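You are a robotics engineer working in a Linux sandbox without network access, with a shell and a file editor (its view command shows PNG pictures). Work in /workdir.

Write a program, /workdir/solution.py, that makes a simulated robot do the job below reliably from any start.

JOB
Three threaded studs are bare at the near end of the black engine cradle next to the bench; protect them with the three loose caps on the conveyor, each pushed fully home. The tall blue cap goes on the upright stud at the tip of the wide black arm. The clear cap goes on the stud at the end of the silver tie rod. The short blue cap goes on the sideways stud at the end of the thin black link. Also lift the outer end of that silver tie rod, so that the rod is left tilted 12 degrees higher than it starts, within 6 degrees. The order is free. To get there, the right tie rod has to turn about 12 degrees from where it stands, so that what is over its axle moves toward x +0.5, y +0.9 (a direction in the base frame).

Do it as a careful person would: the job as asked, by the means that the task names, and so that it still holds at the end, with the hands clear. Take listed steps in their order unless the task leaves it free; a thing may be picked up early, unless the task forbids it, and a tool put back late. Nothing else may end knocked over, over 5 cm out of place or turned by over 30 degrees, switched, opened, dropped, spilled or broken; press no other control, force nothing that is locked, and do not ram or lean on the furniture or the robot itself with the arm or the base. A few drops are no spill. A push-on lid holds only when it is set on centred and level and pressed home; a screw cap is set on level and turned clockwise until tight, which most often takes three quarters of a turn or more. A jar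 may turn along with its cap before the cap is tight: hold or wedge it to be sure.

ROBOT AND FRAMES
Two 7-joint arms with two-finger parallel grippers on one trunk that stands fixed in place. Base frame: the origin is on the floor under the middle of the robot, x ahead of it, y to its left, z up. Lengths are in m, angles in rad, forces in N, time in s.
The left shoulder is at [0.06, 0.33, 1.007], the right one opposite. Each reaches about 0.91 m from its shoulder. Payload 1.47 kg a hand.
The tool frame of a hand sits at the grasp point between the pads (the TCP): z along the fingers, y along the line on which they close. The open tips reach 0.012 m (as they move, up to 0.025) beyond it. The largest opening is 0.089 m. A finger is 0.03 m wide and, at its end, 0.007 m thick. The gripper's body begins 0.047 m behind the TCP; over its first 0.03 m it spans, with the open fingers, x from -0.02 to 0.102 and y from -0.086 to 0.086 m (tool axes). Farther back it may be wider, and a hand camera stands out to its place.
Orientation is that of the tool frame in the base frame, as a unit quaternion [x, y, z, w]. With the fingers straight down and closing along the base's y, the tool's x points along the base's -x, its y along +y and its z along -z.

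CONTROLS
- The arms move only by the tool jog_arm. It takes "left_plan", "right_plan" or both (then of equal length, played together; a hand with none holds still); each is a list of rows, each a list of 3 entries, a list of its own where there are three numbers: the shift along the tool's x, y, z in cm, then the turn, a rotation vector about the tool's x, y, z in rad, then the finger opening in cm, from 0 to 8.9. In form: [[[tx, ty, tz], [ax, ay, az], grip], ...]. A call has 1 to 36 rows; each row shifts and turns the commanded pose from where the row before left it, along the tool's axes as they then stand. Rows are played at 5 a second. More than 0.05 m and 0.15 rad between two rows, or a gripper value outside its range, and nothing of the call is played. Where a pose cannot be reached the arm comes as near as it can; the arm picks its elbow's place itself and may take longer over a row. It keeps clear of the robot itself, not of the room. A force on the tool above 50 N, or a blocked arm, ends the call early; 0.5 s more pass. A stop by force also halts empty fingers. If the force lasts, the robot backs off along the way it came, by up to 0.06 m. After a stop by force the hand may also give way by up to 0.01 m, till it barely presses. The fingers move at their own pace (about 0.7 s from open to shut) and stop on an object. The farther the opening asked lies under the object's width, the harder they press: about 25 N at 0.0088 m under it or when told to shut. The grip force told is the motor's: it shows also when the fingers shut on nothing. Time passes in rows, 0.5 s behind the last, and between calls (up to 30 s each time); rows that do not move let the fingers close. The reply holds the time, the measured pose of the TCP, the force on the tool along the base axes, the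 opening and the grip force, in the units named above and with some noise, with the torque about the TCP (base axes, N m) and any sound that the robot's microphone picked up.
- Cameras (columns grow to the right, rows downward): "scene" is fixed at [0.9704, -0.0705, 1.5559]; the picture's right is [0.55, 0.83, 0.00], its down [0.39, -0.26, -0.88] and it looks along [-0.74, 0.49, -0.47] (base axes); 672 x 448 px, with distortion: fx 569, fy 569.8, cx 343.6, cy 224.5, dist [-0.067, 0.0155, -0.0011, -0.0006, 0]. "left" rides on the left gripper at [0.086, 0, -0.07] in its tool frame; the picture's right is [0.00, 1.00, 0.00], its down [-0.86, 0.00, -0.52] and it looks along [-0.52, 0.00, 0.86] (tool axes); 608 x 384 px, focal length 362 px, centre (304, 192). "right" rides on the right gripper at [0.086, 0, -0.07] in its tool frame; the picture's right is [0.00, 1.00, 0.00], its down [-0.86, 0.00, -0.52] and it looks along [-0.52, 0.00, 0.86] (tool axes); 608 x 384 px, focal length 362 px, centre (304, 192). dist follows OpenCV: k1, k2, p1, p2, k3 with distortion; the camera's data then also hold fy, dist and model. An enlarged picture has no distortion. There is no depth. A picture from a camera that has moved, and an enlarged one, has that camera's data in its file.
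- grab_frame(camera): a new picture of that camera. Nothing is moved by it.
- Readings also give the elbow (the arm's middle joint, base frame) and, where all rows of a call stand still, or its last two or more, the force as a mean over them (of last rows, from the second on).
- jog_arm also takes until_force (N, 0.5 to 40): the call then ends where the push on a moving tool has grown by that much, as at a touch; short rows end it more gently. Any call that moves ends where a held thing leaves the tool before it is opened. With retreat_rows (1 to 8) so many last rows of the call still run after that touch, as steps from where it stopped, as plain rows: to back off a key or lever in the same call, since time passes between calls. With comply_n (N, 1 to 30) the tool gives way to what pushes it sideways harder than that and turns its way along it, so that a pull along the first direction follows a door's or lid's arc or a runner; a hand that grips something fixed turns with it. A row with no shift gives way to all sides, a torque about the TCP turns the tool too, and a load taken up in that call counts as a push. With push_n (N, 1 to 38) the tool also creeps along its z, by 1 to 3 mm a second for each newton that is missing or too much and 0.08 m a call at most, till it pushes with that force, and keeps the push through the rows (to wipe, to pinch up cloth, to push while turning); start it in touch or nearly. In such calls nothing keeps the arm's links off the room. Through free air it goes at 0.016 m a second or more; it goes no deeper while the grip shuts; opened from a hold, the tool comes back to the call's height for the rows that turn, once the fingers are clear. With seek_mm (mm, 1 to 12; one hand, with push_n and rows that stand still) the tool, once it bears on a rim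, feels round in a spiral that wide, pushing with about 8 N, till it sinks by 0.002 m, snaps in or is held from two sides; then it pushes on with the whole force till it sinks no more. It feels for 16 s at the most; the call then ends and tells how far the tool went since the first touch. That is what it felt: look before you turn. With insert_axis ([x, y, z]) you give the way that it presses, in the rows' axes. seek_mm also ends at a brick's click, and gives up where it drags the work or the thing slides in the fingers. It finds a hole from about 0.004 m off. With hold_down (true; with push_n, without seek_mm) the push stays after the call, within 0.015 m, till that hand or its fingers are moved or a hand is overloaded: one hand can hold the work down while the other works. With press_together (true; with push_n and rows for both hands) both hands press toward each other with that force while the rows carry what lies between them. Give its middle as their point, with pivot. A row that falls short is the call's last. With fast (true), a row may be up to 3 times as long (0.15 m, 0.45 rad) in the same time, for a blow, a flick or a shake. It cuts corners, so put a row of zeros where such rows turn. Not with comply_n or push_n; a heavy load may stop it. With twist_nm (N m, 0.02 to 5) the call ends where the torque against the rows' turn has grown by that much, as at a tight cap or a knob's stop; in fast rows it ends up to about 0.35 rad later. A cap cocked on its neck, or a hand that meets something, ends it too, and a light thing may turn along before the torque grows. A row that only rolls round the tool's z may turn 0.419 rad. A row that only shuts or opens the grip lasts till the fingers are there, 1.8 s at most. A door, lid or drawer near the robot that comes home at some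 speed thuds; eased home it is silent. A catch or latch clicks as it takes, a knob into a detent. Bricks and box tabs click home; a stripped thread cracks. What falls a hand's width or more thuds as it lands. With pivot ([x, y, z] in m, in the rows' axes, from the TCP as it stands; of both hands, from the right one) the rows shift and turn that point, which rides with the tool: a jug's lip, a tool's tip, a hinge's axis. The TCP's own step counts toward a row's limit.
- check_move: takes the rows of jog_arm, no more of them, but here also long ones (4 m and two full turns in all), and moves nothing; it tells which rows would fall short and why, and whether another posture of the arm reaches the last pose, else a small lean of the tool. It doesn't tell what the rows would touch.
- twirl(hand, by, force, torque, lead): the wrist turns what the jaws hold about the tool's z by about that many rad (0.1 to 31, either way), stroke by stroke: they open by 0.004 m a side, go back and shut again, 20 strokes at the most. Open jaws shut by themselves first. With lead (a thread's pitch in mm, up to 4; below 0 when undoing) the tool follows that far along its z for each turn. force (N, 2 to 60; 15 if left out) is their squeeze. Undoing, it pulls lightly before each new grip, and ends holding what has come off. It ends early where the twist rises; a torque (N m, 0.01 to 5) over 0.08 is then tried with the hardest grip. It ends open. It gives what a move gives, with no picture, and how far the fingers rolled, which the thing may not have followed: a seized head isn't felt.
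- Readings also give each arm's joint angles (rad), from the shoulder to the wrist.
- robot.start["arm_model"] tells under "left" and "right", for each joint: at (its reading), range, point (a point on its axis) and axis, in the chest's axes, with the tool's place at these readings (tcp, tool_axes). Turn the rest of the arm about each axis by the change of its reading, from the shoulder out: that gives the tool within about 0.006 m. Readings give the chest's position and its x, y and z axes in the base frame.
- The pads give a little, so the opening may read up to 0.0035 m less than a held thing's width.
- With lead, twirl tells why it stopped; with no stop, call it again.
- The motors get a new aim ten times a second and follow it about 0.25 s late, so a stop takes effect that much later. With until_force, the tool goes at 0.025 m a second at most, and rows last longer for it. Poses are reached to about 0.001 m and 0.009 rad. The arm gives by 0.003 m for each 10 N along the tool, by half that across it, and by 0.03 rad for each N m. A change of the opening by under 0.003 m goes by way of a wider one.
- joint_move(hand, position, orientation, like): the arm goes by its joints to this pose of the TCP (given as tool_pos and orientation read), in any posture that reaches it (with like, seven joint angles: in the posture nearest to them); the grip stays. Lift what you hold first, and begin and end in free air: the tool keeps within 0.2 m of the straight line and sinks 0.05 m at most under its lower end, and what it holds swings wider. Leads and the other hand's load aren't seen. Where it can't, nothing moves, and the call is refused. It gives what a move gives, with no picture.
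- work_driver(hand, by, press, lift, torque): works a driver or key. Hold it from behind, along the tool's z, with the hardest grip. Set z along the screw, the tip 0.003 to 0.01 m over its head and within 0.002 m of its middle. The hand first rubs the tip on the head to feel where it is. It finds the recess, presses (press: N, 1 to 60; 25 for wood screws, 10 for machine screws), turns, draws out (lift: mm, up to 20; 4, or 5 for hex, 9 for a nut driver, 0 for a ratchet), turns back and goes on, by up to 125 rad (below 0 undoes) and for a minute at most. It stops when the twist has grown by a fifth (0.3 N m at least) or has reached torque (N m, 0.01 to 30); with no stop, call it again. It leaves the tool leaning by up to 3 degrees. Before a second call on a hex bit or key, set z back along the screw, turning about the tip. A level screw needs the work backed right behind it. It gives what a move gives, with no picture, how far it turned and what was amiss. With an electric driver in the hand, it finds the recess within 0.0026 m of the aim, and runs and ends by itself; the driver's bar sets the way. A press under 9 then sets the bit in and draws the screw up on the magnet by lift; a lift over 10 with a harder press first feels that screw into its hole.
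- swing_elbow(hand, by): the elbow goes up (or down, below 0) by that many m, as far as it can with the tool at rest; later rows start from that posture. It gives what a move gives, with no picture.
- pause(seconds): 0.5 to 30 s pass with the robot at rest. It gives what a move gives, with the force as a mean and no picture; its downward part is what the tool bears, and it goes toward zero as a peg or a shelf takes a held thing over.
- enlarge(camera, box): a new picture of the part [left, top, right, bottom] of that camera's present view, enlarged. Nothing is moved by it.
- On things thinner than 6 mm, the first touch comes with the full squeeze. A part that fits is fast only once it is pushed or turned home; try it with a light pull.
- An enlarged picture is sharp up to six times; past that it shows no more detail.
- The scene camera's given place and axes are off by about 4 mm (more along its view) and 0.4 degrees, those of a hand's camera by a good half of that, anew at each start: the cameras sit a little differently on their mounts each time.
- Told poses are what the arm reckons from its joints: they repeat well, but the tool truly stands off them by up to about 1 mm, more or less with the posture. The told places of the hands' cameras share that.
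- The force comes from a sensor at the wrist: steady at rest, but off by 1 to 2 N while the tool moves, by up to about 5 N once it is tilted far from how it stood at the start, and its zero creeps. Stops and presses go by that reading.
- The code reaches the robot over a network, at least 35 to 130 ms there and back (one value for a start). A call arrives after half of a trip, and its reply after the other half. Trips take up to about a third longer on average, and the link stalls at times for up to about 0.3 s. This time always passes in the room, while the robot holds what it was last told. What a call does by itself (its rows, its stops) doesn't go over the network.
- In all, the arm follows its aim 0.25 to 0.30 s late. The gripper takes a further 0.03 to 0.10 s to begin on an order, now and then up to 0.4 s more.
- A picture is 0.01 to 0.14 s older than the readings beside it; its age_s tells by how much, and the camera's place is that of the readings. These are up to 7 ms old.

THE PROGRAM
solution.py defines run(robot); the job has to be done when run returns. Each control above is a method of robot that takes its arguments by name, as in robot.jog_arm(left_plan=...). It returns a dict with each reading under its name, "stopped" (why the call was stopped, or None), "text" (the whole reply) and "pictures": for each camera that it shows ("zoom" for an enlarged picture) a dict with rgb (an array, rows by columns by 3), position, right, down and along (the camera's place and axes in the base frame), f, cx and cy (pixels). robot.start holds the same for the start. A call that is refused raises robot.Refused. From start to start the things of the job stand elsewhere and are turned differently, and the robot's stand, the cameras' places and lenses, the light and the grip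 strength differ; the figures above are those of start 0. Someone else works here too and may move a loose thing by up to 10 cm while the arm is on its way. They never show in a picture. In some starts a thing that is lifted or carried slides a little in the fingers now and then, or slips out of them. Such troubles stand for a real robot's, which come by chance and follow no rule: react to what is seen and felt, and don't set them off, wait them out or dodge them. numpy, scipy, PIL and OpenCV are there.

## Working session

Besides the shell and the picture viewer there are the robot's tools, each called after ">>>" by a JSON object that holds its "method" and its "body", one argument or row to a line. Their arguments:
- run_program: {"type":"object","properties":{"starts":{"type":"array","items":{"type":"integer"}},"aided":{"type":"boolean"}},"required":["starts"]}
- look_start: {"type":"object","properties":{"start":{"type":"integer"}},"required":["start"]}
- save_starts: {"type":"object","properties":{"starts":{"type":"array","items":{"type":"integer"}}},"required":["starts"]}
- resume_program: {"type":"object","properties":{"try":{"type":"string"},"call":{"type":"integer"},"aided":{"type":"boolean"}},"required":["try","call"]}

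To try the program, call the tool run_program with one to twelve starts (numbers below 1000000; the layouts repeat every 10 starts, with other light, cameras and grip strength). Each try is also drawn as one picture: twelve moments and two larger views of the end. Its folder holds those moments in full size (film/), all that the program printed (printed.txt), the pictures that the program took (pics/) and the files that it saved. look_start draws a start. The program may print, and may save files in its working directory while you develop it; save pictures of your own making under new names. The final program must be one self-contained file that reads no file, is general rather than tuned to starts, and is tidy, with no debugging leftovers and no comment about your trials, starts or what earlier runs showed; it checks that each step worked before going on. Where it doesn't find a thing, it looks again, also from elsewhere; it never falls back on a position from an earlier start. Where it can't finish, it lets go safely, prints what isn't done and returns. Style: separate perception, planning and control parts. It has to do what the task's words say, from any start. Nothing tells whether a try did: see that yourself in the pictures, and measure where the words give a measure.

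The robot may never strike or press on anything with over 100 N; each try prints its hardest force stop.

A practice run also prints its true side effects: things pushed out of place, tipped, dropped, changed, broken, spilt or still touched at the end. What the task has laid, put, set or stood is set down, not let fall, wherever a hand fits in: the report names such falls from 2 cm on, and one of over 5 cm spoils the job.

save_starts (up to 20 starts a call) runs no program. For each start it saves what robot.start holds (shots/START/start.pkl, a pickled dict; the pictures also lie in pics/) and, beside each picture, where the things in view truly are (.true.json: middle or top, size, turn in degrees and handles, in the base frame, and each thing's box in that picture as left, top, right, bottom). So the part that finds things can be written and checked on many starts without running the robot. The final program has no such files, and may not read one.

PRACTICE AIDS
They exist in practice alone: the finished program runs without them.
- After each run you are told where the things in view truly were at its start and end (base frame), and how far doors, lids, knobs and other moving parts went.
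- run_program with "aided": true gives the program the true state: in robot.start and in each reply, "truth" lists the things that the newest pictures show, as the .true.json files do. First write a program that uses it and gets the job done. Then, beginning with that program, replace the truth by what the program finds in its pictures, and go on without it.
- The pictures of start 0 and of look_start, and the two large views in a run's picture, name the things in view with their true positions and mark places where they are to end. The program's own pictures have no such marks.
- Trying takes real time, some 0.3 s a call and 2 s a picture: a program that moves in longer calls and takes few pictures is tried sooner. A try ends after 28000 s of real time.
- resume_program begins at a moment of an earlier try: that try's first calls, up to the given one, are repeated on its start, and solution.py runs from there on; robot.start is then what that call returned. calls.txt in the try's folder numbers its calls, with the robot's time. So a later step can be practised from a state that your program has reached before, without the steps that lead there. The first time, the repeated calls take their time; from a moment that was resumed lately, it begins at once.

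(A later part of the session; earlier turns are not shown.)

```bash
cd /workdir/dev; ls -la; wc -l p?.py; cat build.sh
```

```text
total 188
drwxr-xr-x 2 agent agent  4096 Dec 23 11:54 .
drwxr-xr-x 7 agent agent  4096 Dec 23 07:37 ..
-rw-r--r-- 1 agent agent   479 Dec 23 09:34 Q.json
-rwxr-xr-x 1 agent agent   233 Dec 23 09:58 brief.sh
-rwxr-xr-x 1 agent agent   174 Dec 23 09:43 build.sh
-rw-r--r-- 1 agent agent  3168 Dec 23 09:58 dbg.py
-rw-r--r-- 1 agent agent  1223 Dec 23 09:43 dv.py
-rw-r--r-- 1 agent agent   950 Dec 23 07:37 e1.py
-rw-r--r-- 1 agent agent  1300 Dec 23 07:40 e2.py
-rw-r--r-- 1 agent agent  1563 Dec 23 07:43 e3.py
-rw-r--r-- 1 agent agent  1827 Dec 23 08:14 e4.py
-rw-r--r-- 1 agent agent  2603 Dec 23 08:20 e5.py
-rw-r--r-- 1 agent agent  3464 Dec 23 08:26 e6.py
-rw-r--r-- 1 agent agent  2249 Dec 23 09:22 e7.py
-rw-r--r-- 1 agent agent  2191 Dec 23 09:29 g1.py
-rw-r--r-- 1 agent agent   556 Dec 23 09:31 g2.py
-rw-r--r-- 1 agent agent  3175 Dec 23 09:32 g3.py
-rw-r--r-- 1 agent agent  2120 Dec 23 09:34 g4.py
-rw-r--r-- 1 agent agent  1222 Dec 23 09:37 g5.py
-rw-r--r-- 1 agent agent   771 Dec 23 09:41 g6.py
-rw-r--r-- 1 agent agent  2283 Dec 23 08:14 kin.py
-rw-r--r-- 1 agent agent  3447 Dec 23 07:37 lib.py
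-rw-r--r-- 1 agent agent     0 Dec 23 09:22 log.txt
-rwxr-xr-x 1 agent agent    64 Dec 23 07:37 mk.sh
-rw-r--r-- 1 agent agent   641 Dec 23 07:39 mont.py
-rw-r--r-- 1 agent agent  8666 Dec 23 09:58 p0.py
-rw-r--r-- 1 agent agent  4231 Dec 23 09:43 p1.py
-rw-r--r-- 1 agent agent 13440 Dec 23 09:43 p2.py
-rw-r--r-- 1 agent agent  6990 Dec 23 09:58 p3.py
-rw-r--r-- 1 agent agent  6504 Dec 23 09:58 p4.py
-rw-r--r-- 1 agent agent  7897 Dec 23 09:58 p5.py
-rw-r--r-- 1 agent agent 13764 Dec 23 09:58 p6.py
-rw-r--r-- 1 agent agent   754 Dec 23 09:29 shapes_try.py
-rw-r--r-- 1 agent agent   998 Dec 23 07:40 t1.py
-rw-r--r-- 1 agent agent  1606 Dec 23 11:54 x1.py
  227 p0.py
   84 p1.py
  263 p2.py
  142 p3.py
  135 p4.py
  186 p5.py
  307 p6.py
 1344 total
#!/bin/bash
cd /workdir/dev; cat p0.py p1.py p2.py p3.py p4.py p5.py p6.py "$@" > /workdir/solution.py; python -c "import ast;ast.parse(open('/workdir/solution.py').read())"
```

```bash
cd /workdir/dev; cat p0.py p1.py
```

```text
"""Cap the three bare studs of the engine cradle and raise the end of its tie rod.

The left hand does the work; the right one is moved out of its way.

    models       shapes and dimensions of the caps, the cradle's near end and the hand
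    perception   fits the models' outlines to pictures of the left hand's camera
    planning     chooses views, grasps and paths that the arm reaches and that are clear
    control      guarded moves, picking, pushing on and lifting
    the job      the order of the steps, with their checks and second tries

Lengths are in m and places in the base frame, unless a comment says otherwise.
"""

import itertools
from dataclasses import dataclass, field, replace
from types import SimpleNamespace

import cv2
import numpy as np
from scipy.spatial.transform import Rotation

MM = 0.001
UP = np.array([0.0, 0.0, 1.0])


# ======================================================================================
# Geometry
# ======================================================================================

def unit(v):
    v = np.asarray(v, float)
    return v / np.linalg.norm(v, axis=-1, keepdims=True)


def across(v, axis):
    """The part of v that is at right angles to the unit vector axis."""
    return v - np.multiply.outer(v @ axis, axis)


def rotation(rotvec):
    return cv2.Rodrigues(np.asarray(rotvec, float))[0]


def rotvec(matrix):
    return Rotation.from_matrix(matrix).as_rotvec()


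def angle_between(a, b):
    return np.arctan2(np.linalg.norm(np.cross(a, b)), a @ b)


def direction(azimuth, elevation=0.0):
    return np.array([np.cos(azimuth) * np.cos(elevation), np.sin(azimuth) * np.cos(elevation),
                     np.sin(elevation)])


def frame(z, x_hint):
    """Axes (as columns) with the given z, and x as near to the hint as it can be."""
    z = unit(z)
    x = unit(across(np.asarray(x_hint, float), z))
    return np.column_stack([x, np.cross(z, x), z])


def grid(low, high, step):
    """The points of a regular grid between two corners."""
    ticks = [np.arange(a, b + step / 2, step) for a, b in zip(low, high)]
    return np.stack(np.meshgrid(*ticks, indexing="ij"), -1).reshape(-1, 3)


@dataclass(frozen=True, eq=False)
class Pose:
    """A rigid placement: origin p and axes R (columns)."""
    p: np.ndarray = field(default_factory=lambda: np.zeros(3))
    R: np.ndarray = field(default_factory=lambda: np.eye(3))

    @staticmethod
    def turn(point, turn_vector):
        """The rotation by turn_vector about a point."""
        R = rotation(turn_vector)
        return Pose(point - R @ point, R)

    def __matmul__(self, other):
        return Pose(self.p + self.R @ other.p, self.R @ other.R)

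    def apply(self, points):
        return points @ self.R.T + self.p

    def inverse(self):
        return Pose(-self.R.T @ self.p, self.R.T)

    def shifted(self, shift):
        return Pose(self.p + shift, self.R)


class Shape:
    """A solid of revolution, from its (height, radius) corners in mm.

    rims are the circles that show as edges from every side; blind is the range of
    heights whose outline is of no use because it runs into another part.
    """

    def __init__(self, corners, rims=(), blind=(0, 0)):
        self.corners = np.array(corners, float) * MM
        self.rims = np.array(rims, float).reshape(-1, 2) * MM
        self.blind = np.array(blind, float) * MM
        self.length = self.corners[-1, 0]
        self.middle = (self.corners[0, 0] + self.length) / 2
        self.width = self.corners[:, 1].max()

    def radius(self, height):
        return np.interp(height, *self.corners.T, left=0.0, right=0.0)


@dataclass(frozen=True, eq=False)
class Solid:
    """A shape at a place: height 0 lies at origin, and heights grow along axis."""
    shape: Shape
    origin: np.ndarray
    axis: np.ndarray

    def at(self, height):
        return self.origin + np.multiply.outer(height, self.axis)

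    @property
    def centre(self):
        return self.at(self.shape.middle)

    @property
    def tip(self):
        return self.at(self.shape.length)

    def moved(self, pose):
        return replace(self, origin=pose.apply(self.origin), axis=pose.R @ self.axis)

    def shifted(self, shift):
        return replace(self, origin=self.origin + shift)

    def surface(self):
        """Points spread over the solid's side."""
        heights = np.linspace(self.shape.corners[0, 0], self.shape.length, 12)
        axes = frame(self.axis, np.eye(3)[np.argmin(np.abs(self.axis))])
        ring = np.array([axes @ direction(a) for a in np.arange(16) * np.pi / 8])
        return (self.at(heights)[:, None] + self.shape.radius(heights)[:, None, None] * ring).reshape(-1, 3)

    def hides(self, points, eye):
        """Which of the points lie behind this solid, seen from the eye."""
        rays = unit(eye - points)
        reach = np.clip(((self.centre - points) * rays).sum(1), 0.0, None)
        span = self.shape.length - self.shape.middle + self.shape.width
        steps = np.clip(reach[:, None] + np.linspace(-span, span, 48), MM, None)
        local = points[:, None] + rays[:, None] * steps[..., None] - self.origin
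        height = local @ self.axis
        radial = np.sqrt(np.clip((local ** 2).sum(-1) - height ** 2, 0.0, None))
        return (radial < self.shape.radius(height) - 0.3 * MM).any(1)

    def outline(self, eye, spacing):
        """Points on the edges that are seen from the eye, with their tangents."""
        to_eye = eye - self.origin
        eye_height, eye_radius = to_eye @ self.axis, np.linalg.norm(across(to_eye, self.axis)) + 1e-9
        near = across(to_eye, self.axis) / eye_radius
        side = np.cross(self.axis, near)
        corners = self.shape.corners
        closed = np.vstack([[corners[0, 0], 0.0], corners, [corners[-1, 0], 0.0]])
        points, tangents = [], []

        def ring(angles):
            return np.outer(np.cos(angles), near) + np.outer(np.sin(angles), side)

        def faces_eye(a, b, angles):
            dh, dr = b - a
            return dh * (eye_radius * np.cos(angles) - a[1]) > dr * (eye_height - a[0])

        def circle(radius):
            count = max(6, int(2 * np.pi * radius / spacing))
            return (np.arange(count) + 0.5) * 2 * np.pi / count

        def add_arc(height, radius, angles):
            points.append(self.at(height) + radius * ring(angles))
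            tangents.append(ring(angles + np.pi / 2))

        for (h0, r0), (h1, r1) in zip(corners[:-1], corners[1:]):
            if h1 - h0 < MM:
                continue
            slope = (r1 - r0) / (h1 - h0)
            cosine = (r0 + slope * (eye_height - h0)) / eye_radius
            if abs(cosine) >= 1:
                continue
            count = max(1, round(np.hypot(h1 - h0, r1 - r0) / spacing))
            heights = h0 + (np.arange(count) + 0.5) / count * (h1 - h0)
            for outward in ring(np.arccos(cosine) * np.array([1.0, -1.0])):
                points.append(self.at(heights) + np.outer(r0 + slope * (heights - h0), outward))
                tangents.append(np.tile(unit(self.axis + slope * outward), (count, 1)))
        for before, corner, after in zip(closed[:-2], closed[1:-1], closed[2:]):
            if not (np.abs(self.shape.rims - corner).sum(1) < 1e-6).any():
                angles = circle(corner[1])
                add_arc(*corner, angles[faces_eye(before, corner, angles) != faces_eye(corner, after, angles)])
        for height, radius in self.shape.rims:
            add_arc(height, radius, circle(radius))

        points, tangents = np.vstack(points), np.vstack(tangents)
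        height = (points - self.origin) @ self.axis
        keep = ~self.hides(points, eye) & ~((height > self.shape.blind[0]) & (height < self.shape.blind[1]))
        return points[keep], tangents[keep]


@dataclass(frozen=True, eq=False)
class Block:
    """A box between two corners, in the axes of a pose."""
    low: np.ndarray
    high: np.ndarray
    pose: Pose = field(default_factory=Pose)

    def moved(self, pose):
        return replace(self, pose=pose @ self.pose)

    def distance(self, points):
        local = self.pose.inverse().apply(points)
        return np.linalg.norm(local - np.clip(local, self.low, self.high), axis=-1)

    def hides(self, points, eye):
        """Which of the points lie behind this block, seen from the eye."""
        start, ends = (self.pose.inverse().apply(p) for p in (eye, points))
        crossings = (np.array([self.low, self.high]) - start)[:, None] / (ends - start + 1e-12)
        entry, leave = crossings.min(0).max(1), crossings.max(0).min(1)
        return (entry < np.minimum(leave, 1)) & (leave > 0)


# ======================================================================================
# Models
# ======================================================================================

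def stud_shape(boot, taper, thread, housing=()):
    """A joint's stud. Height 0 is where the mouth of its cap lies when the cap is home."""
    length, radius = thread
    corners = [*housing, *boot, (boot[-1][0], taper[0]), (taper[1], taper[2]), (taper[1], radius), thread]
    return Shape(corners, rims=[(boot[-1][0], taper[0]), (length, radius)], blind=(0, 0) if housing else (-1, 1))


def cap_shape(body, flange, hole):
    """A cap, from its mouth at height 0 to the flange round the hole in its top."""
    return Shape([*body, (body[-1][0], flange[1]), flange], rims=[body[0], flange, (flange[0], hole)])


def part(shape, origin, axis):
    return Solid(shape, np.array(origin) * MM, unit(axis))


# The cradle's own frame: the origin is the seat of the upright stud, z is up.
STUDS = {
    "arm": part(stud_shape([(0, 14.1), (4.4, 14.6), (14.3, 12.9), (20.4, 7.6)], (6.6, 33.8, 5.3), (70, 4.6)),
                (0, 0, 0), UP),
    "rod": part(stud_shape([(-2.6, 13.9), (6, 14.8), (13.6, 13), (21, 7.3)], (7, 34.6, 4.6), (54.5, 4.6),
                           housing=[(-19.2, 17.6), (-18.3, 18.5), (-2.6, 18.5)]),
                (-161.1, 74.8, -81.9), (-0.209, -0.694, 0.689)),
    "link": part(stud_shape([(-0.5, 14.1), (5.6, 14.7), (14.2, 12.5), (20.2, 7.4)], (7.1, 34, 4.4), (57.6, 4.4),
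                            housing=[(-16.3, 10), (-9, 14.2), (-0.5, 14.2)]),
                 (-295.5, 163.6, -36.4), (-0.077, -0.985, -0.151)),
}
ROD = part(Shape([(20, 8.75), (120, 8.75)], blind=(0, 30)), (-159.5, 81.3, -87.6), (0.350, 0.791, 0.502))
LINK = part(Shape([(15, 9.4), (60, 6.9), (60, 5.2), (200, 5.2)], blind=(0, 20)),
            (-295.4, 170.6, -34.5), (0.907, 0.004, 0.420))
ROD_HINGE = np.array([-70, 262, 50]) * MM
ROD_HINGE_AXIS = unit([-0.88, 0.48, 0.0])       # a positive turn lifts the outer end
PALLET = (np.array([-290, -80, -250]) * MM, np.array([60, 100, -205]) * MM)   # corners of its near end
FREE_HEIGHT = 0.17                              # from here up the hand passes over the near end


@dataclass(frozen=True, eq=False)
class Cap:
    """A cap, its stud, and how the hand holds it by the flange."""
    name: str
    shape: Shape
    blue: bool
    stud: str
    lean: float         # of the tool against the cap's axis, toward the camera's side
    depth: float        # of the cap's top along the tool's z
    camera_side: tuple  # where the camera has room at the stud, in the cradle's axes


TALL = Cap("tall blue cap", cap_shape([(0, 20.1), (27.5, 19), (34.3, 16.7), (42.7, 10.2), (74.3, 10)], (78, 11.9), 4.5),
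           True, "arm", 0.0, -5 * MM, (1, 0, 0))
CLEAR = Cap("clear cap", cap_shape([(0, 21.2), (24.8, 20), (31.8, 17), (41, 10.5), (68.1, 10.2)], (72, 12.4), 5),
            False, "rod", 0.0, -5 * MM, (0.48, 0.88, 1))
SHORT = Cap("short blue cap", cap_shape([(0, 19.4), (16.9, 18), (22, 15), (29, 9.5), (45.3, 9.5)], (48, 11.3), 4.2),
            True, "link", 0.87, 13 * MM, (0, 0, -1))
CAPS = (TALL, CLEAR, SHORT)

CAMERA_IN_TOOL = Pose(np.array([0.086, 0.0, -0.07]), frame([-0.518, 0.0, 0.8555], [0.0, 1.0, 0.0]))
WIDE_OPEN = 0.089
PICK_OPENING = 0.05


def finger_blocks(opening):
    """The two fingers in the tool's frame. Their tips draw back as they open."""
    reach = 0.0246 - 0.0126 * (opening / WIDE_OPEN) ** 2
    blocks = []
    for front, back, thickness in [(0, 12, 7), (12, 30, 12), (30, 45, 20), (45, 75, 34)]:
        for side in (1, -1):
            inner, outer = side * opening / 2, side * (opening / 2 + thickness * MM)
            blocks.append(Block(np.array([-0.015, min(inner, outer), reach - back * MM]),
                                np.array([0.015, max(inner, outer), reach - front * MM])))
    return blocks


def hand_blocks(opening):
    """The fingers, the gripper's body with its camera, and the wrist, in the tool's frame."""
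    return [*finger_blocks(opening),
            Block(np.array([-0.02, -0.086, -0.077]), np.array([0.102, 0.086, -0.047])),
            Block(np.array([-0.05, -0.086, -0.25]), np.array([0.11, 0.086, -0.077]))]
```

```bash
cd /workdir/dev; cat p2.py p3.py
```

```text
# ======================================================================================
# Perception: pictures, edges and fits
# ======================================================================================

EDGE_LEVEL = 0.035      # the step in tone, per pixel, at which an edge counts half
EDGE_BINS = 12
CLUTTER = 0.8           # how much edges of other directions count against an edge
MOUNT_SPREAD = np.r_[[1.5 * MM] * 3, [np.radians(0.15)] * 3]
VIEW_SPREAD = 0.4 * MM  # how far the arm's reckoning of one view may be off


class View:
    """One picture, with the place that the robot told for its camera and what blocks its sight."""

    def __init__(self, picture, masks=()):
        self.masks = list(masks)
        axes = np.column_stack([picture["right"], picture["down"], picture["along"]])
        self.told = Pose(np.array(picture["position"], float), Rotation.from_matrix(axes).as_matrix())
        self.focal = picture["f"]
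        self.centre = np.array([picture["cx"], picture["cy"]]) - 0.5
        self.rgb = cv2.GaussianBlur(np.asarray(picture["rgb"], np.float32) / 255, (0, 0), 1.0)
        self.tone = np.log(self.rgb + 0.12)
        self.size = np.array(self.rgb.shape[1::-1])

    def project(self, camera, points):
        """Pixels and depths of points, for the camera at the given pose."""
        local = (points - camera.p) @ camera.R
        depth = np.maximum(local[..., 2], 0.01)
        return self.centre + self.focal * local[..., :2] / depth[..., None], depth

    def normals(self, camera, points, tangents):
        """The picture's directions across the edges at these points."""
        along = unit(self.project(camera, points + MM * tangents)[0] - self.project(camera, points)[0])
        return np.stack([-along[..., 1], along[..., 0]], -1)

    def contains(self, pixels, border=3):
        return ((pixels >= border) & (pixels <= self.size - 1 - border)).all(-1)

    def edge_profiles(self, pixels, normals, reach):
        """Edge strength (0 to 1) along each normal, from -reach to reach pixels."""
        offsets, strip = np.arange(-reach - 1, reach + 2), np.arange(-3, 4)
        along = np.stack([normals[:, 1], -normals[:, 0]], -1)
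        grid = (pixels[:, None, None] + offsets[:, None, None] * normals[:, None, None]
                + strip[:, None] * along[:, None, None]).astype(np.float32)
        tones = cv2.remap(self.tone, grid.reshape(len(pixels), -1, 2), None, cv2.INTER_LINEAR,
                          borderMode=cv2.BORDER_REPLICATE).reshape(*grid.shape[:3], 3).mean(2)
        step = np.sqrt(((tones[:, 2:] - tones[:, :-2]) ** 2).mean(-1)) / 2
        return step / (step + EDGE_LEVEL)

    def edge_map(self, tolerance):
        """For each direction of edge, how clearly one stands out within so many pixels."""
        gx, gy = (cv2.Sobel(self.tone, cv2.CV_32F, dx, 1 - dx, scale=1 / 8) for dx in (1, 0))
        xx, yy, xy = (cv2.GaussianBlur(product.mean(2), (0, 0), 0.8) for product in (gx * gx, gy * gy, gx * gy))
        step, doubled = np.sqrt(xx + yy), np.arctan2(2 * xy, xx - yy)
        disc = cv2.getStructuringElement(cv2.MORPH_ELLIPSE, (2 * max(1, round(tolerance)) + 1,) * 2)
        maps = []
        for k in range(EDGE_BINS):
            aligned = np.clip(np.cos(doubled - 2 * np.pi * k / EDGE_BINS), 0, 1) ** 2
            maps.append(cv2.dilate(aligned * step / (step + EDGE_LEVEL / 2), disc))
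        maps = np.array([cv2.GaussianBlur(m, (0, 0), tolerance / 2) for m in maps], np.float32)
        maps -= CLUTTER * maps.mean(0)
        maps[:, [0, -1]] = maps[:, :, [0, -1]] = 0
        return maps


@dataclass
class Edges:
    """The edges that one view shows for an outline."""
    points: np.ndarray      # on the model
    ways: np.ndarray        # unit directions across the edge and the line of sight
    misses: np.ndarray      # how far along those the picture's edge lies
    strengths: np.ndarray
    support: float          # the share of the outline that the picture confirms


def match_edges(view, camera, points, tangents, slack, slide=0.0):
    """Find the picture's edge within slack of each outline point.

    With slide, the whole outline is first shifted in the picture, by up to that much,
    to where it meets the most edges. Returns None if the outline is not in view.
    """
    pixels, depth = view.project(camera, points)
    seen = view.contains(pixels)
    if seen.sum() < 12:
        return None
    points, tangents, pixels, depth = points[seen], tangents[seen], pixels[seen], depth[seen]
    normals = view.normals(camera, points, tangents)
    scale = view.focal / depth.mean()
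    slack, slide = max(slack * scale, 1.5), slide * scale
    reach = int(np.ceil(slide + 2 * slack)) + 1
    strength = view.edge_profiles(pixels, normals, reach)
    offsets, rows = np.arange(-reach, reach + 1), np.arange(len(points))
    peaks = strength * (strength >= cv2.dilate(strength, np.ones((1, 3), np.uint8)))
    peaks[:, [0, -1]] = 0

    expected = np.zeros(len(points))
    if slide >= 1:
        blurred = cv2.GaussianBlur(peaks, (0, 0), sigmaX=slack / 2, sigmaY=0.01)
        shifts = np.mgrid[-slide:slide:31j, -slide:slide:31j].reshape(2, -1).T
        shifts = shifts[np.linalg.norm(shifts, axis=1) <= slide]
        scores = blurred[rows, np.rint(shifts @ normals.T).astype(int) + reach].sum(1)
        expected = normals @ shifts[np.argmax(scores)]

    rating = peaks * np.exp(-((offsets - expected[:, None]) / slack) ** 2)
    best = np.clip(np.argmax(rating, 1), 1, 2 * reach - 1)
    low, top, high = (strength[rows, best + k] for k in (-1, 0, 1))
    found = offsets[best] + np.clip((high - low) / (2 * np.maximum(2 * top - low - high, 1e-6)), -0.5, 0.5)
    top = np.where(np.abs(found - expected) < 1.5 * slack, top, 0.0)
    ways = np.column_stack([normals, -(normals * (pixels - view.centre)).sum(1) / view.focal])
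    length = np.linalg.norm(ways, axis=1)
    support = np.mean(np.clip(top / 0.4, 0, 1) * np.exp(-(found / max(0.8 * MM * scale, 1.2)) ** 2))
    return Edges(points, (ways / length[:, None]) @ camera.R.T, found * depth / view.focal / length, top, support)


@dataclass
class Body:
    """Solids that move as one in a fit, with the views that show them.

    shift and turn tell how far from the given place they may plausibly be, along and
    about the columns of axes; the turn is about pivot. masks are solids in front.
    """
    solids: list
    views: list
    shift: object = 10 * MM
    turn: object = np.radians(3)
    pivot: np.ndarray = None
    axes: np.ndarray = field(default_factory=lambda: np.eye(3))
    masks: tuple = ()
    motion: Pose = field(default_factory=Pose)
    supports: list = field(default_factory=list)

    def __post_init__(self):
        if self.pivot is None:
            self.pivot = self.solids[0].centre

    @property
    def fitted(self):
        return self.solids[0].moved(self.motion)

    @property
    def support(self):
        return float(np.mean(self.supports)) if self.supports else 0.0

    def outline(self, view, eye):
        return joint_outline([s.moved(self.motion) for s in self.solids], eye, 1.5 * MM, [*self.masks, *view.masks])


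def joint_outline(solids, eye, spacing, masks=()):
    """The outline of several solids, less what they and the masks hide of each other."""
    points, tangents = [], []
    for solid in solids:
        p, t = solid.outline(eye, spacing)
        for other in [*solids, *masks]:
            if other is not solid:
                keep = ~other.hides(p, eye)
                p, t = p[keep], t[keep]
        points.append(p)
        tangents.append(t)
    return np.vstack(points), np.vstack(tangents)


class Camera:
    """The hand's camera. mount is how it truly sits off the place that the robot tells."""

    def __init__(self):
        self.mount = Pose()

    def pose(self, view):
        return view.told @ self.mount

    def blueness(self, solid, views):
        """How much bluer than red the solid's body looks, from 0 for grey to 1."""
        points = solid.at(np.linspace(0.15, 0.7, 8) * solid.shape.length)
        ratios = []
        for view in views:
            pixels = view.project(self.pose(view), points)[0]
            columns, rows = np.rint(pixels[view.contains(pixels)]).astype(int).T
            red, _, blue = view.rgb[rows, columns].T
            ratios.extend((blue - red) / (blue + red + 0.01))
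        return float(np.median(ratios)) if ratios else 0.0

    def scan(self, solids, views, turns, shifts, tolerance, count):
        """The best few motions of the solids, out of each turn followed by each shift."""
        middle = np.mean([solid.centre for solid in solids], 0)
        cells = np.unique((shifts - shifts.min(0)) // 0.18, axis=0, return_inverse=True)[1].ravel()
        scores = np.zeros((len(turns), len(shifts)))
        for view in views:
            camera = self.pose(view)
            distance = np.linalg.norm(middle + shifts.mean(0) - camera.p)
            maps = view.edge_map(tolerance * view.focal / distance)
            for (i, turn), cell in itertools.product(enumerate(turns), range(cells.max() + 1)):
                chosen = shifts[cells == cell]
                placed = [solid.moved(turn.shifted(chosen.mean(0))) for solid in solids]
                points, tangents = joint_outline(placed, camera.p, 2 * tolerance)
                normals = view.normals(camera, points, tangents)
                bins = np.rint(np.arctan2(normals[:, 1], normals[:, 0]) / np.pi * EDGE_BINS).astype(int) % EDGE_BINS
                local = ((points - chosen.mean(0) - camera.p) @ camera.R).astype(np.float32)
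                steps = (chosen @ camera.R).astype(np.float32).T.copy()
                total = np.zeros(len(chosen), np.float32)
                for point, k in zip(local, bins):
                    x, y, depth = steps + point[:, None]
                    scale = np.float32(view.focal) / np.maximum(depth, 0.01)
                    u, v = (np.clip(c * scale + np.float32(centre + 0.5), 0, size - 1).astype(np.int32)
                            for c, centre, size in zip((x, y), view.centre, view.size))
                    total += maps[k, v, u]
                scores[i, cells == cell] += total / len(points)
        best = []
        for _ in range(count):
            i, j = np.unravel_index(np.argmax(scores), scores.shape)
            if np.isfinite(scores[i, j]):
                best.append(turns[i].shifted(shifts[j]))
            scores[:, np.linalg.norm(shifts - shifts[j], axis=1) < 4 * tolerance] = -np.inf
        return best

    def fit(self, bodies, slide=6 * MM, calibrate=False):
        """Move the bodies (and, with calibrate, the mount) till outlines and edges agree."""
        views = list(dict.fromkeys(v for body in bodies for v in body.views))
        spreads = [MOUNT_SPREAD if calibrate else np.full(6, 1e-9)]
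        spreads += [np.r_[np.broadcast_to(b.shift, 3), np.broadcast_to(b.turn, 3)] + 1e-9 for b in bodies]
        spreads += [np.full(6, VIEW_SPREAD if len(views) > 1 else 1e-9) * [1, 1, 1, 2, 2, 2] for _ in views]
        spread = np.concatenate(spreads)
        state = np.zeros((len(spreads), 6))
        mount = self.mount

        def small_pose(row):
            return Pose(row[:3], rotation(row[3:]))

        for slack, slide_now in [(2 * MM, slide), (1.5 * MM, slide / 2), (1.2 * MM, 0), (MM, 0), (0.8 * MM, 0),
                                 (0.8 * MM, 0)]:
            blocks, misses, weights = [], [], []
            for i, body in enumerate(bodies):
                body.supports = []
                for view in body.views:
                    k = 1 + len(bodies) + views.index(view)
                    camera = self.pose(view) @ small_pose(state[k])
                    edges = match_edges(view, camera, *body.outline(view, camera.p), slack, slide_now)
                    if edges is None:
                        continue
                    body.supports.append(edges.support)
                    block = np.zeros((len(edges.points), *state.shape))
                    lever = np.cross(edges.points - body.motion.apply(body.pivot), edges.ways)
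                    block[:, 1 + i] = np.hstack([edges.ways @ body.axes, lever @ body.axes])
                    lever = np.cross(edges.points - camera.p, edges.ways)
                    block[:, 0] = block[:, k] = -np.hstack([edges.ways @ camera.R, lever @ camera.R])
                    blocks.append(block.reshape(len(block), -1))
                    misses.append(edges.misses)
                    weights.append(edges.strengths ** 2 / (0.6 * MM) ** 2)
            if not blocks:
                break
            jacobian, miss, weight = np.vstack(blocks) * spread, np.concatenate(misses), np.concatenate(weights)
            step, trust = np.zeros(len(spread)), np.ones(len(miss))
            for _ in range(6):
                weighted = jacobian.T * (weight * trust)
                step = np.linalg.solve(weighted @ jacobian + np.eye(len(spread)),
                                       weighted @ miss - state.ravel() / spread)
                trust = 1 / (1 + ((miss - jacobian @ step) / (slack / 2)) ** 2) ** 2
            state += (step * spread).reshape(state.shape)
            self.mount = mount @ small_pose(state[0])
            for body, row in zip(bodies, state[1:]):
                body.motion = Pose.turn(body.pivot, body.axes @ row[3:]).shifted(body.axes @ row[:3])
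        return bodies


# ======================================================================================
# Perception: the cradle and the caps
# ======================================================================================

SEEN_FAR = 0.42     # the support at which a fit to far views is worth a closer look
SEEN = 0.5          # the support at which a fit to near views is trusted
BLUE = 0.13         # the blueness that parts the blue caps from the clear one


class Cradle:
    """The cradle's near end, as it has been seen."""

    def __init__(self, pose):
        self.pose = pose
        self.studs = {name: stud.moved(pose) for name, stud in STUDS.items()}
        self.rod = ROD.moved(pose)
        self.hinge, self.hinge_axis = pose.apply(ROD_HINGE), pose.R @ ROD_HINGE_AXIS
        self.rod_start = self.studs["rod"].origin

    @property
    def heading(self):
        return rotvec(self.pose.R)[2]

    @property
    def rod_lift(self):
        """The angle by which the rod's outer end stands higher than it did at the start."""
        return self.hinge_angle(self.rod_start, self.studs["rod"].origin)

    def hinge_angle(self, before, after):
        """The turn about the rod's hinge from one point to another."""
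        before, after = (across(point - self.hinge, self.hinge_axis) for point in (before, after))
        return np.arctan2(np.cross(before, after) @ self.hinge_axis, before @ after)

    def rod_turn(self, angle):
        return Pose.turn(self.hinge, self.hinge_axis * angle)

    def move_rod(self, motion):
        self.rod = self.rod.moved(motion)
        self.studs["rod"] = self.studs["rod"].moved(motion)

    def seated(self, cap):
        """The cap as it lies when it is home."""
        stud = self.studs[cap.stud]
        return Solid(cap.shape, stud.origin, stud.axis)


def locate_cradle(camera, views, around):
    """The cradle, roughly, from far views of the room round a point; None if it isn't there."""
    parts = [*STUDS.values(), ROD, LINK]
    middle = np.mean([p.centre for p in parts], 0)
    turns = [Pose.turn(middle, UP * angle) for angle in np.radians(np.arange(-24, 25, 3))]
    extent = np.array([0.16, 0.16, 0.08])
    found = []
    for pose in camera.scan(parts, views, turns, grid(around - extent, around + extent, 8 * MM) - middle, 4 * MM, 4):
        body = Body([p.moved(pose) for p in parts], views, turn=[0, 0, 0.05], pivot=pose.apply(middle))
        camera.fit([body])
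        found.append((body.support, body.motion @ pose))
    support, pose = max(found, key=lambda pair: pair[0])
    return Cradle(pose) if support > SEEN_FAR - 0.07 else None


def measure_cradle(camera, rough, views):
    """The cradle, from near views of each stud, which also calibrate the camera; None if in doubt."""
    bodies = {name: Body([stud], views[name]) for name, stud in rough.studs.items()}
    camera.mount = Pose()
    camera.fit(list(bodies.values()), slide=12 * MM, calibrate=True)
    if min(body.support for body in bodies.values()) < SEEN:
        return None
    studs = {name: body.fitted for name, body in bodies.items()}
    model, seen = STUDS["link"].origin, studs["link"].origin - studs["arm"].origin
    heading = np.arctan2(np.cross(model, seen)[2], model[:2] @ seen[:2])
    cradle = Cradle(Pose(studs["arm"].origin, rotation(UP * heading)))
    if np.linalg.norm(cradle.studs["link"].origin - studs["link"].origin) > 5 * MM:
        return None
    cradle.studs["rod"] = studs["rod"]
    cradle.rod = cradle.rod.moved(cradle.rod_turn(cradle.rod_lift))
    cradle.studs, cradle.rod_start = studs, studs["rod"].origin
    return cradle


def measure_rod(camera, cradle, views, cap=None):
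    """Update the tie rod's place from near views; tells whether it was seen. cap is the one on its stud."""
    solids = [cradle.studs["rod"], cradle.rod] + ([cradle.seated(cap)] if cap else [])
    found = []
    for turn in (cradle.rod_turn(angle) for angle in np.radians([0, -2, 2, -4, 4, -6, -8, -10])):
        body = Body([solid.moved(turn) for solid in solids], views, shift=MM, turn=[0.004, 0.004, 0.03],
                    pivot=cradle.hinge, axes=frame(cradle.hinge_axis, UP))
        camera.fit([body])
        found.append((body.support, body.motion @ turn))
        if body.support > SEEN + 0.15:
            break
    support, motion = max(found, key=lambda pair: pair[0])
    if support > SEEN:
        cradle.move_rod(motion)
    return support > SEEN


def best_cap_fit(camera, cap, bodies, least):
    """Fit each body; the best of those that have the cap's colour, if it has support enough."""
    for body in bodies:
        camera.fit([body])
    matches = [body for body in bodies
               if body.support > least and (camera.blueness(body.fitted, body.views) > BLUE) == cap.blue]
    return max(matches, key=lambda body: body.support).fitted if matches else None


def locate_standing_cap(camera, cap, views, low, high):
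    """The cap, standing on its mouth between two corners; None if it isn't seen."""
    solid = Solid(cap.shape, np.zeros(3), UP)
    places = camera.scan([solid], views, [Pose()], grid(low, high, 5 * MM), 3 * MM, 10)
    return best_cap_fit(camera, cap, [Body([solid.moved(place)], views, turn=0) for place in places], SEEN_FAR + 0.05)


def confirm_cap(camera, cap, solid, view):
    """The cap, from one near view of the place where it was last seen; None if it isn't there."""
    nudges = camera.scan([solid], [view], [Pose()], grid([-0.016, -0.016, 0], [0.016, 0.016, 0], 2 * MM), 1.5 * MM, 2)
    bodies = [Body([solid.moved(nudge)], [view], shift=[5 * MM, 5 * MM, 1.5 * MM], turn=0) for nudge in nudges]
    return best_cap_fit(camera, cap, bodies, SEEN)


def measure_held_cap(camera, cap, held, tool, view):
    """How the cap lies in the fingers, in the tool's frame, given how it lay last; None if it isn't seen."""
    solid = held.moved(tool)
    turns = [Pose.turn(solid.tip, tool.R[:, 1] * angle) for angle in np.radians(np.arange(-36, 37, 3))]
    slides = grid([-0.012, 0, -0.012], [0.012, 0, 0.024], 2 * MM) @ tool.R.T
    guesses = [solid] + [solid.moved(motion) for motion in camera.scan([solid], [view], turns, slides, 1.2 * MM, 3)]
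    bodies = [Body([guess], [view], shift=[3 * MM, 0.5 * MM, 3 * MM], turn=np.radians([1.5, 4, 1.5]),
                   pivot=guess.tip, axes=tool.R) for guess in guesses]
    fitted = best_cap_fit(camera, cap, bodies, SEEN - 0.1)
    return fitted and fitted.moved(tool.inverse())


def locate_cap_on_stud(camera, cap, cradle, views):
    """The cap, anywhere along its stud; None if it isn't seen there."""
    home = cradle.seated(cap)
    slides = np.outer(np.arange(0, 46, 1.5) * MM, home.axis)
    guesses = [home] + [home.moved(motion) for motion in camera.scan([home], views, [Pose()], slides, 1.5 * MM, 2)]
    bodies = [Body([guess], views, shift=[MM, MM, 5 * MM], turn=np.radians(1.5), axes=frame(home.axis, [1, 0, 0]))
              for guess in guesses]
    return best_cap_fit(camera, cap, bodies, SEEN)
```

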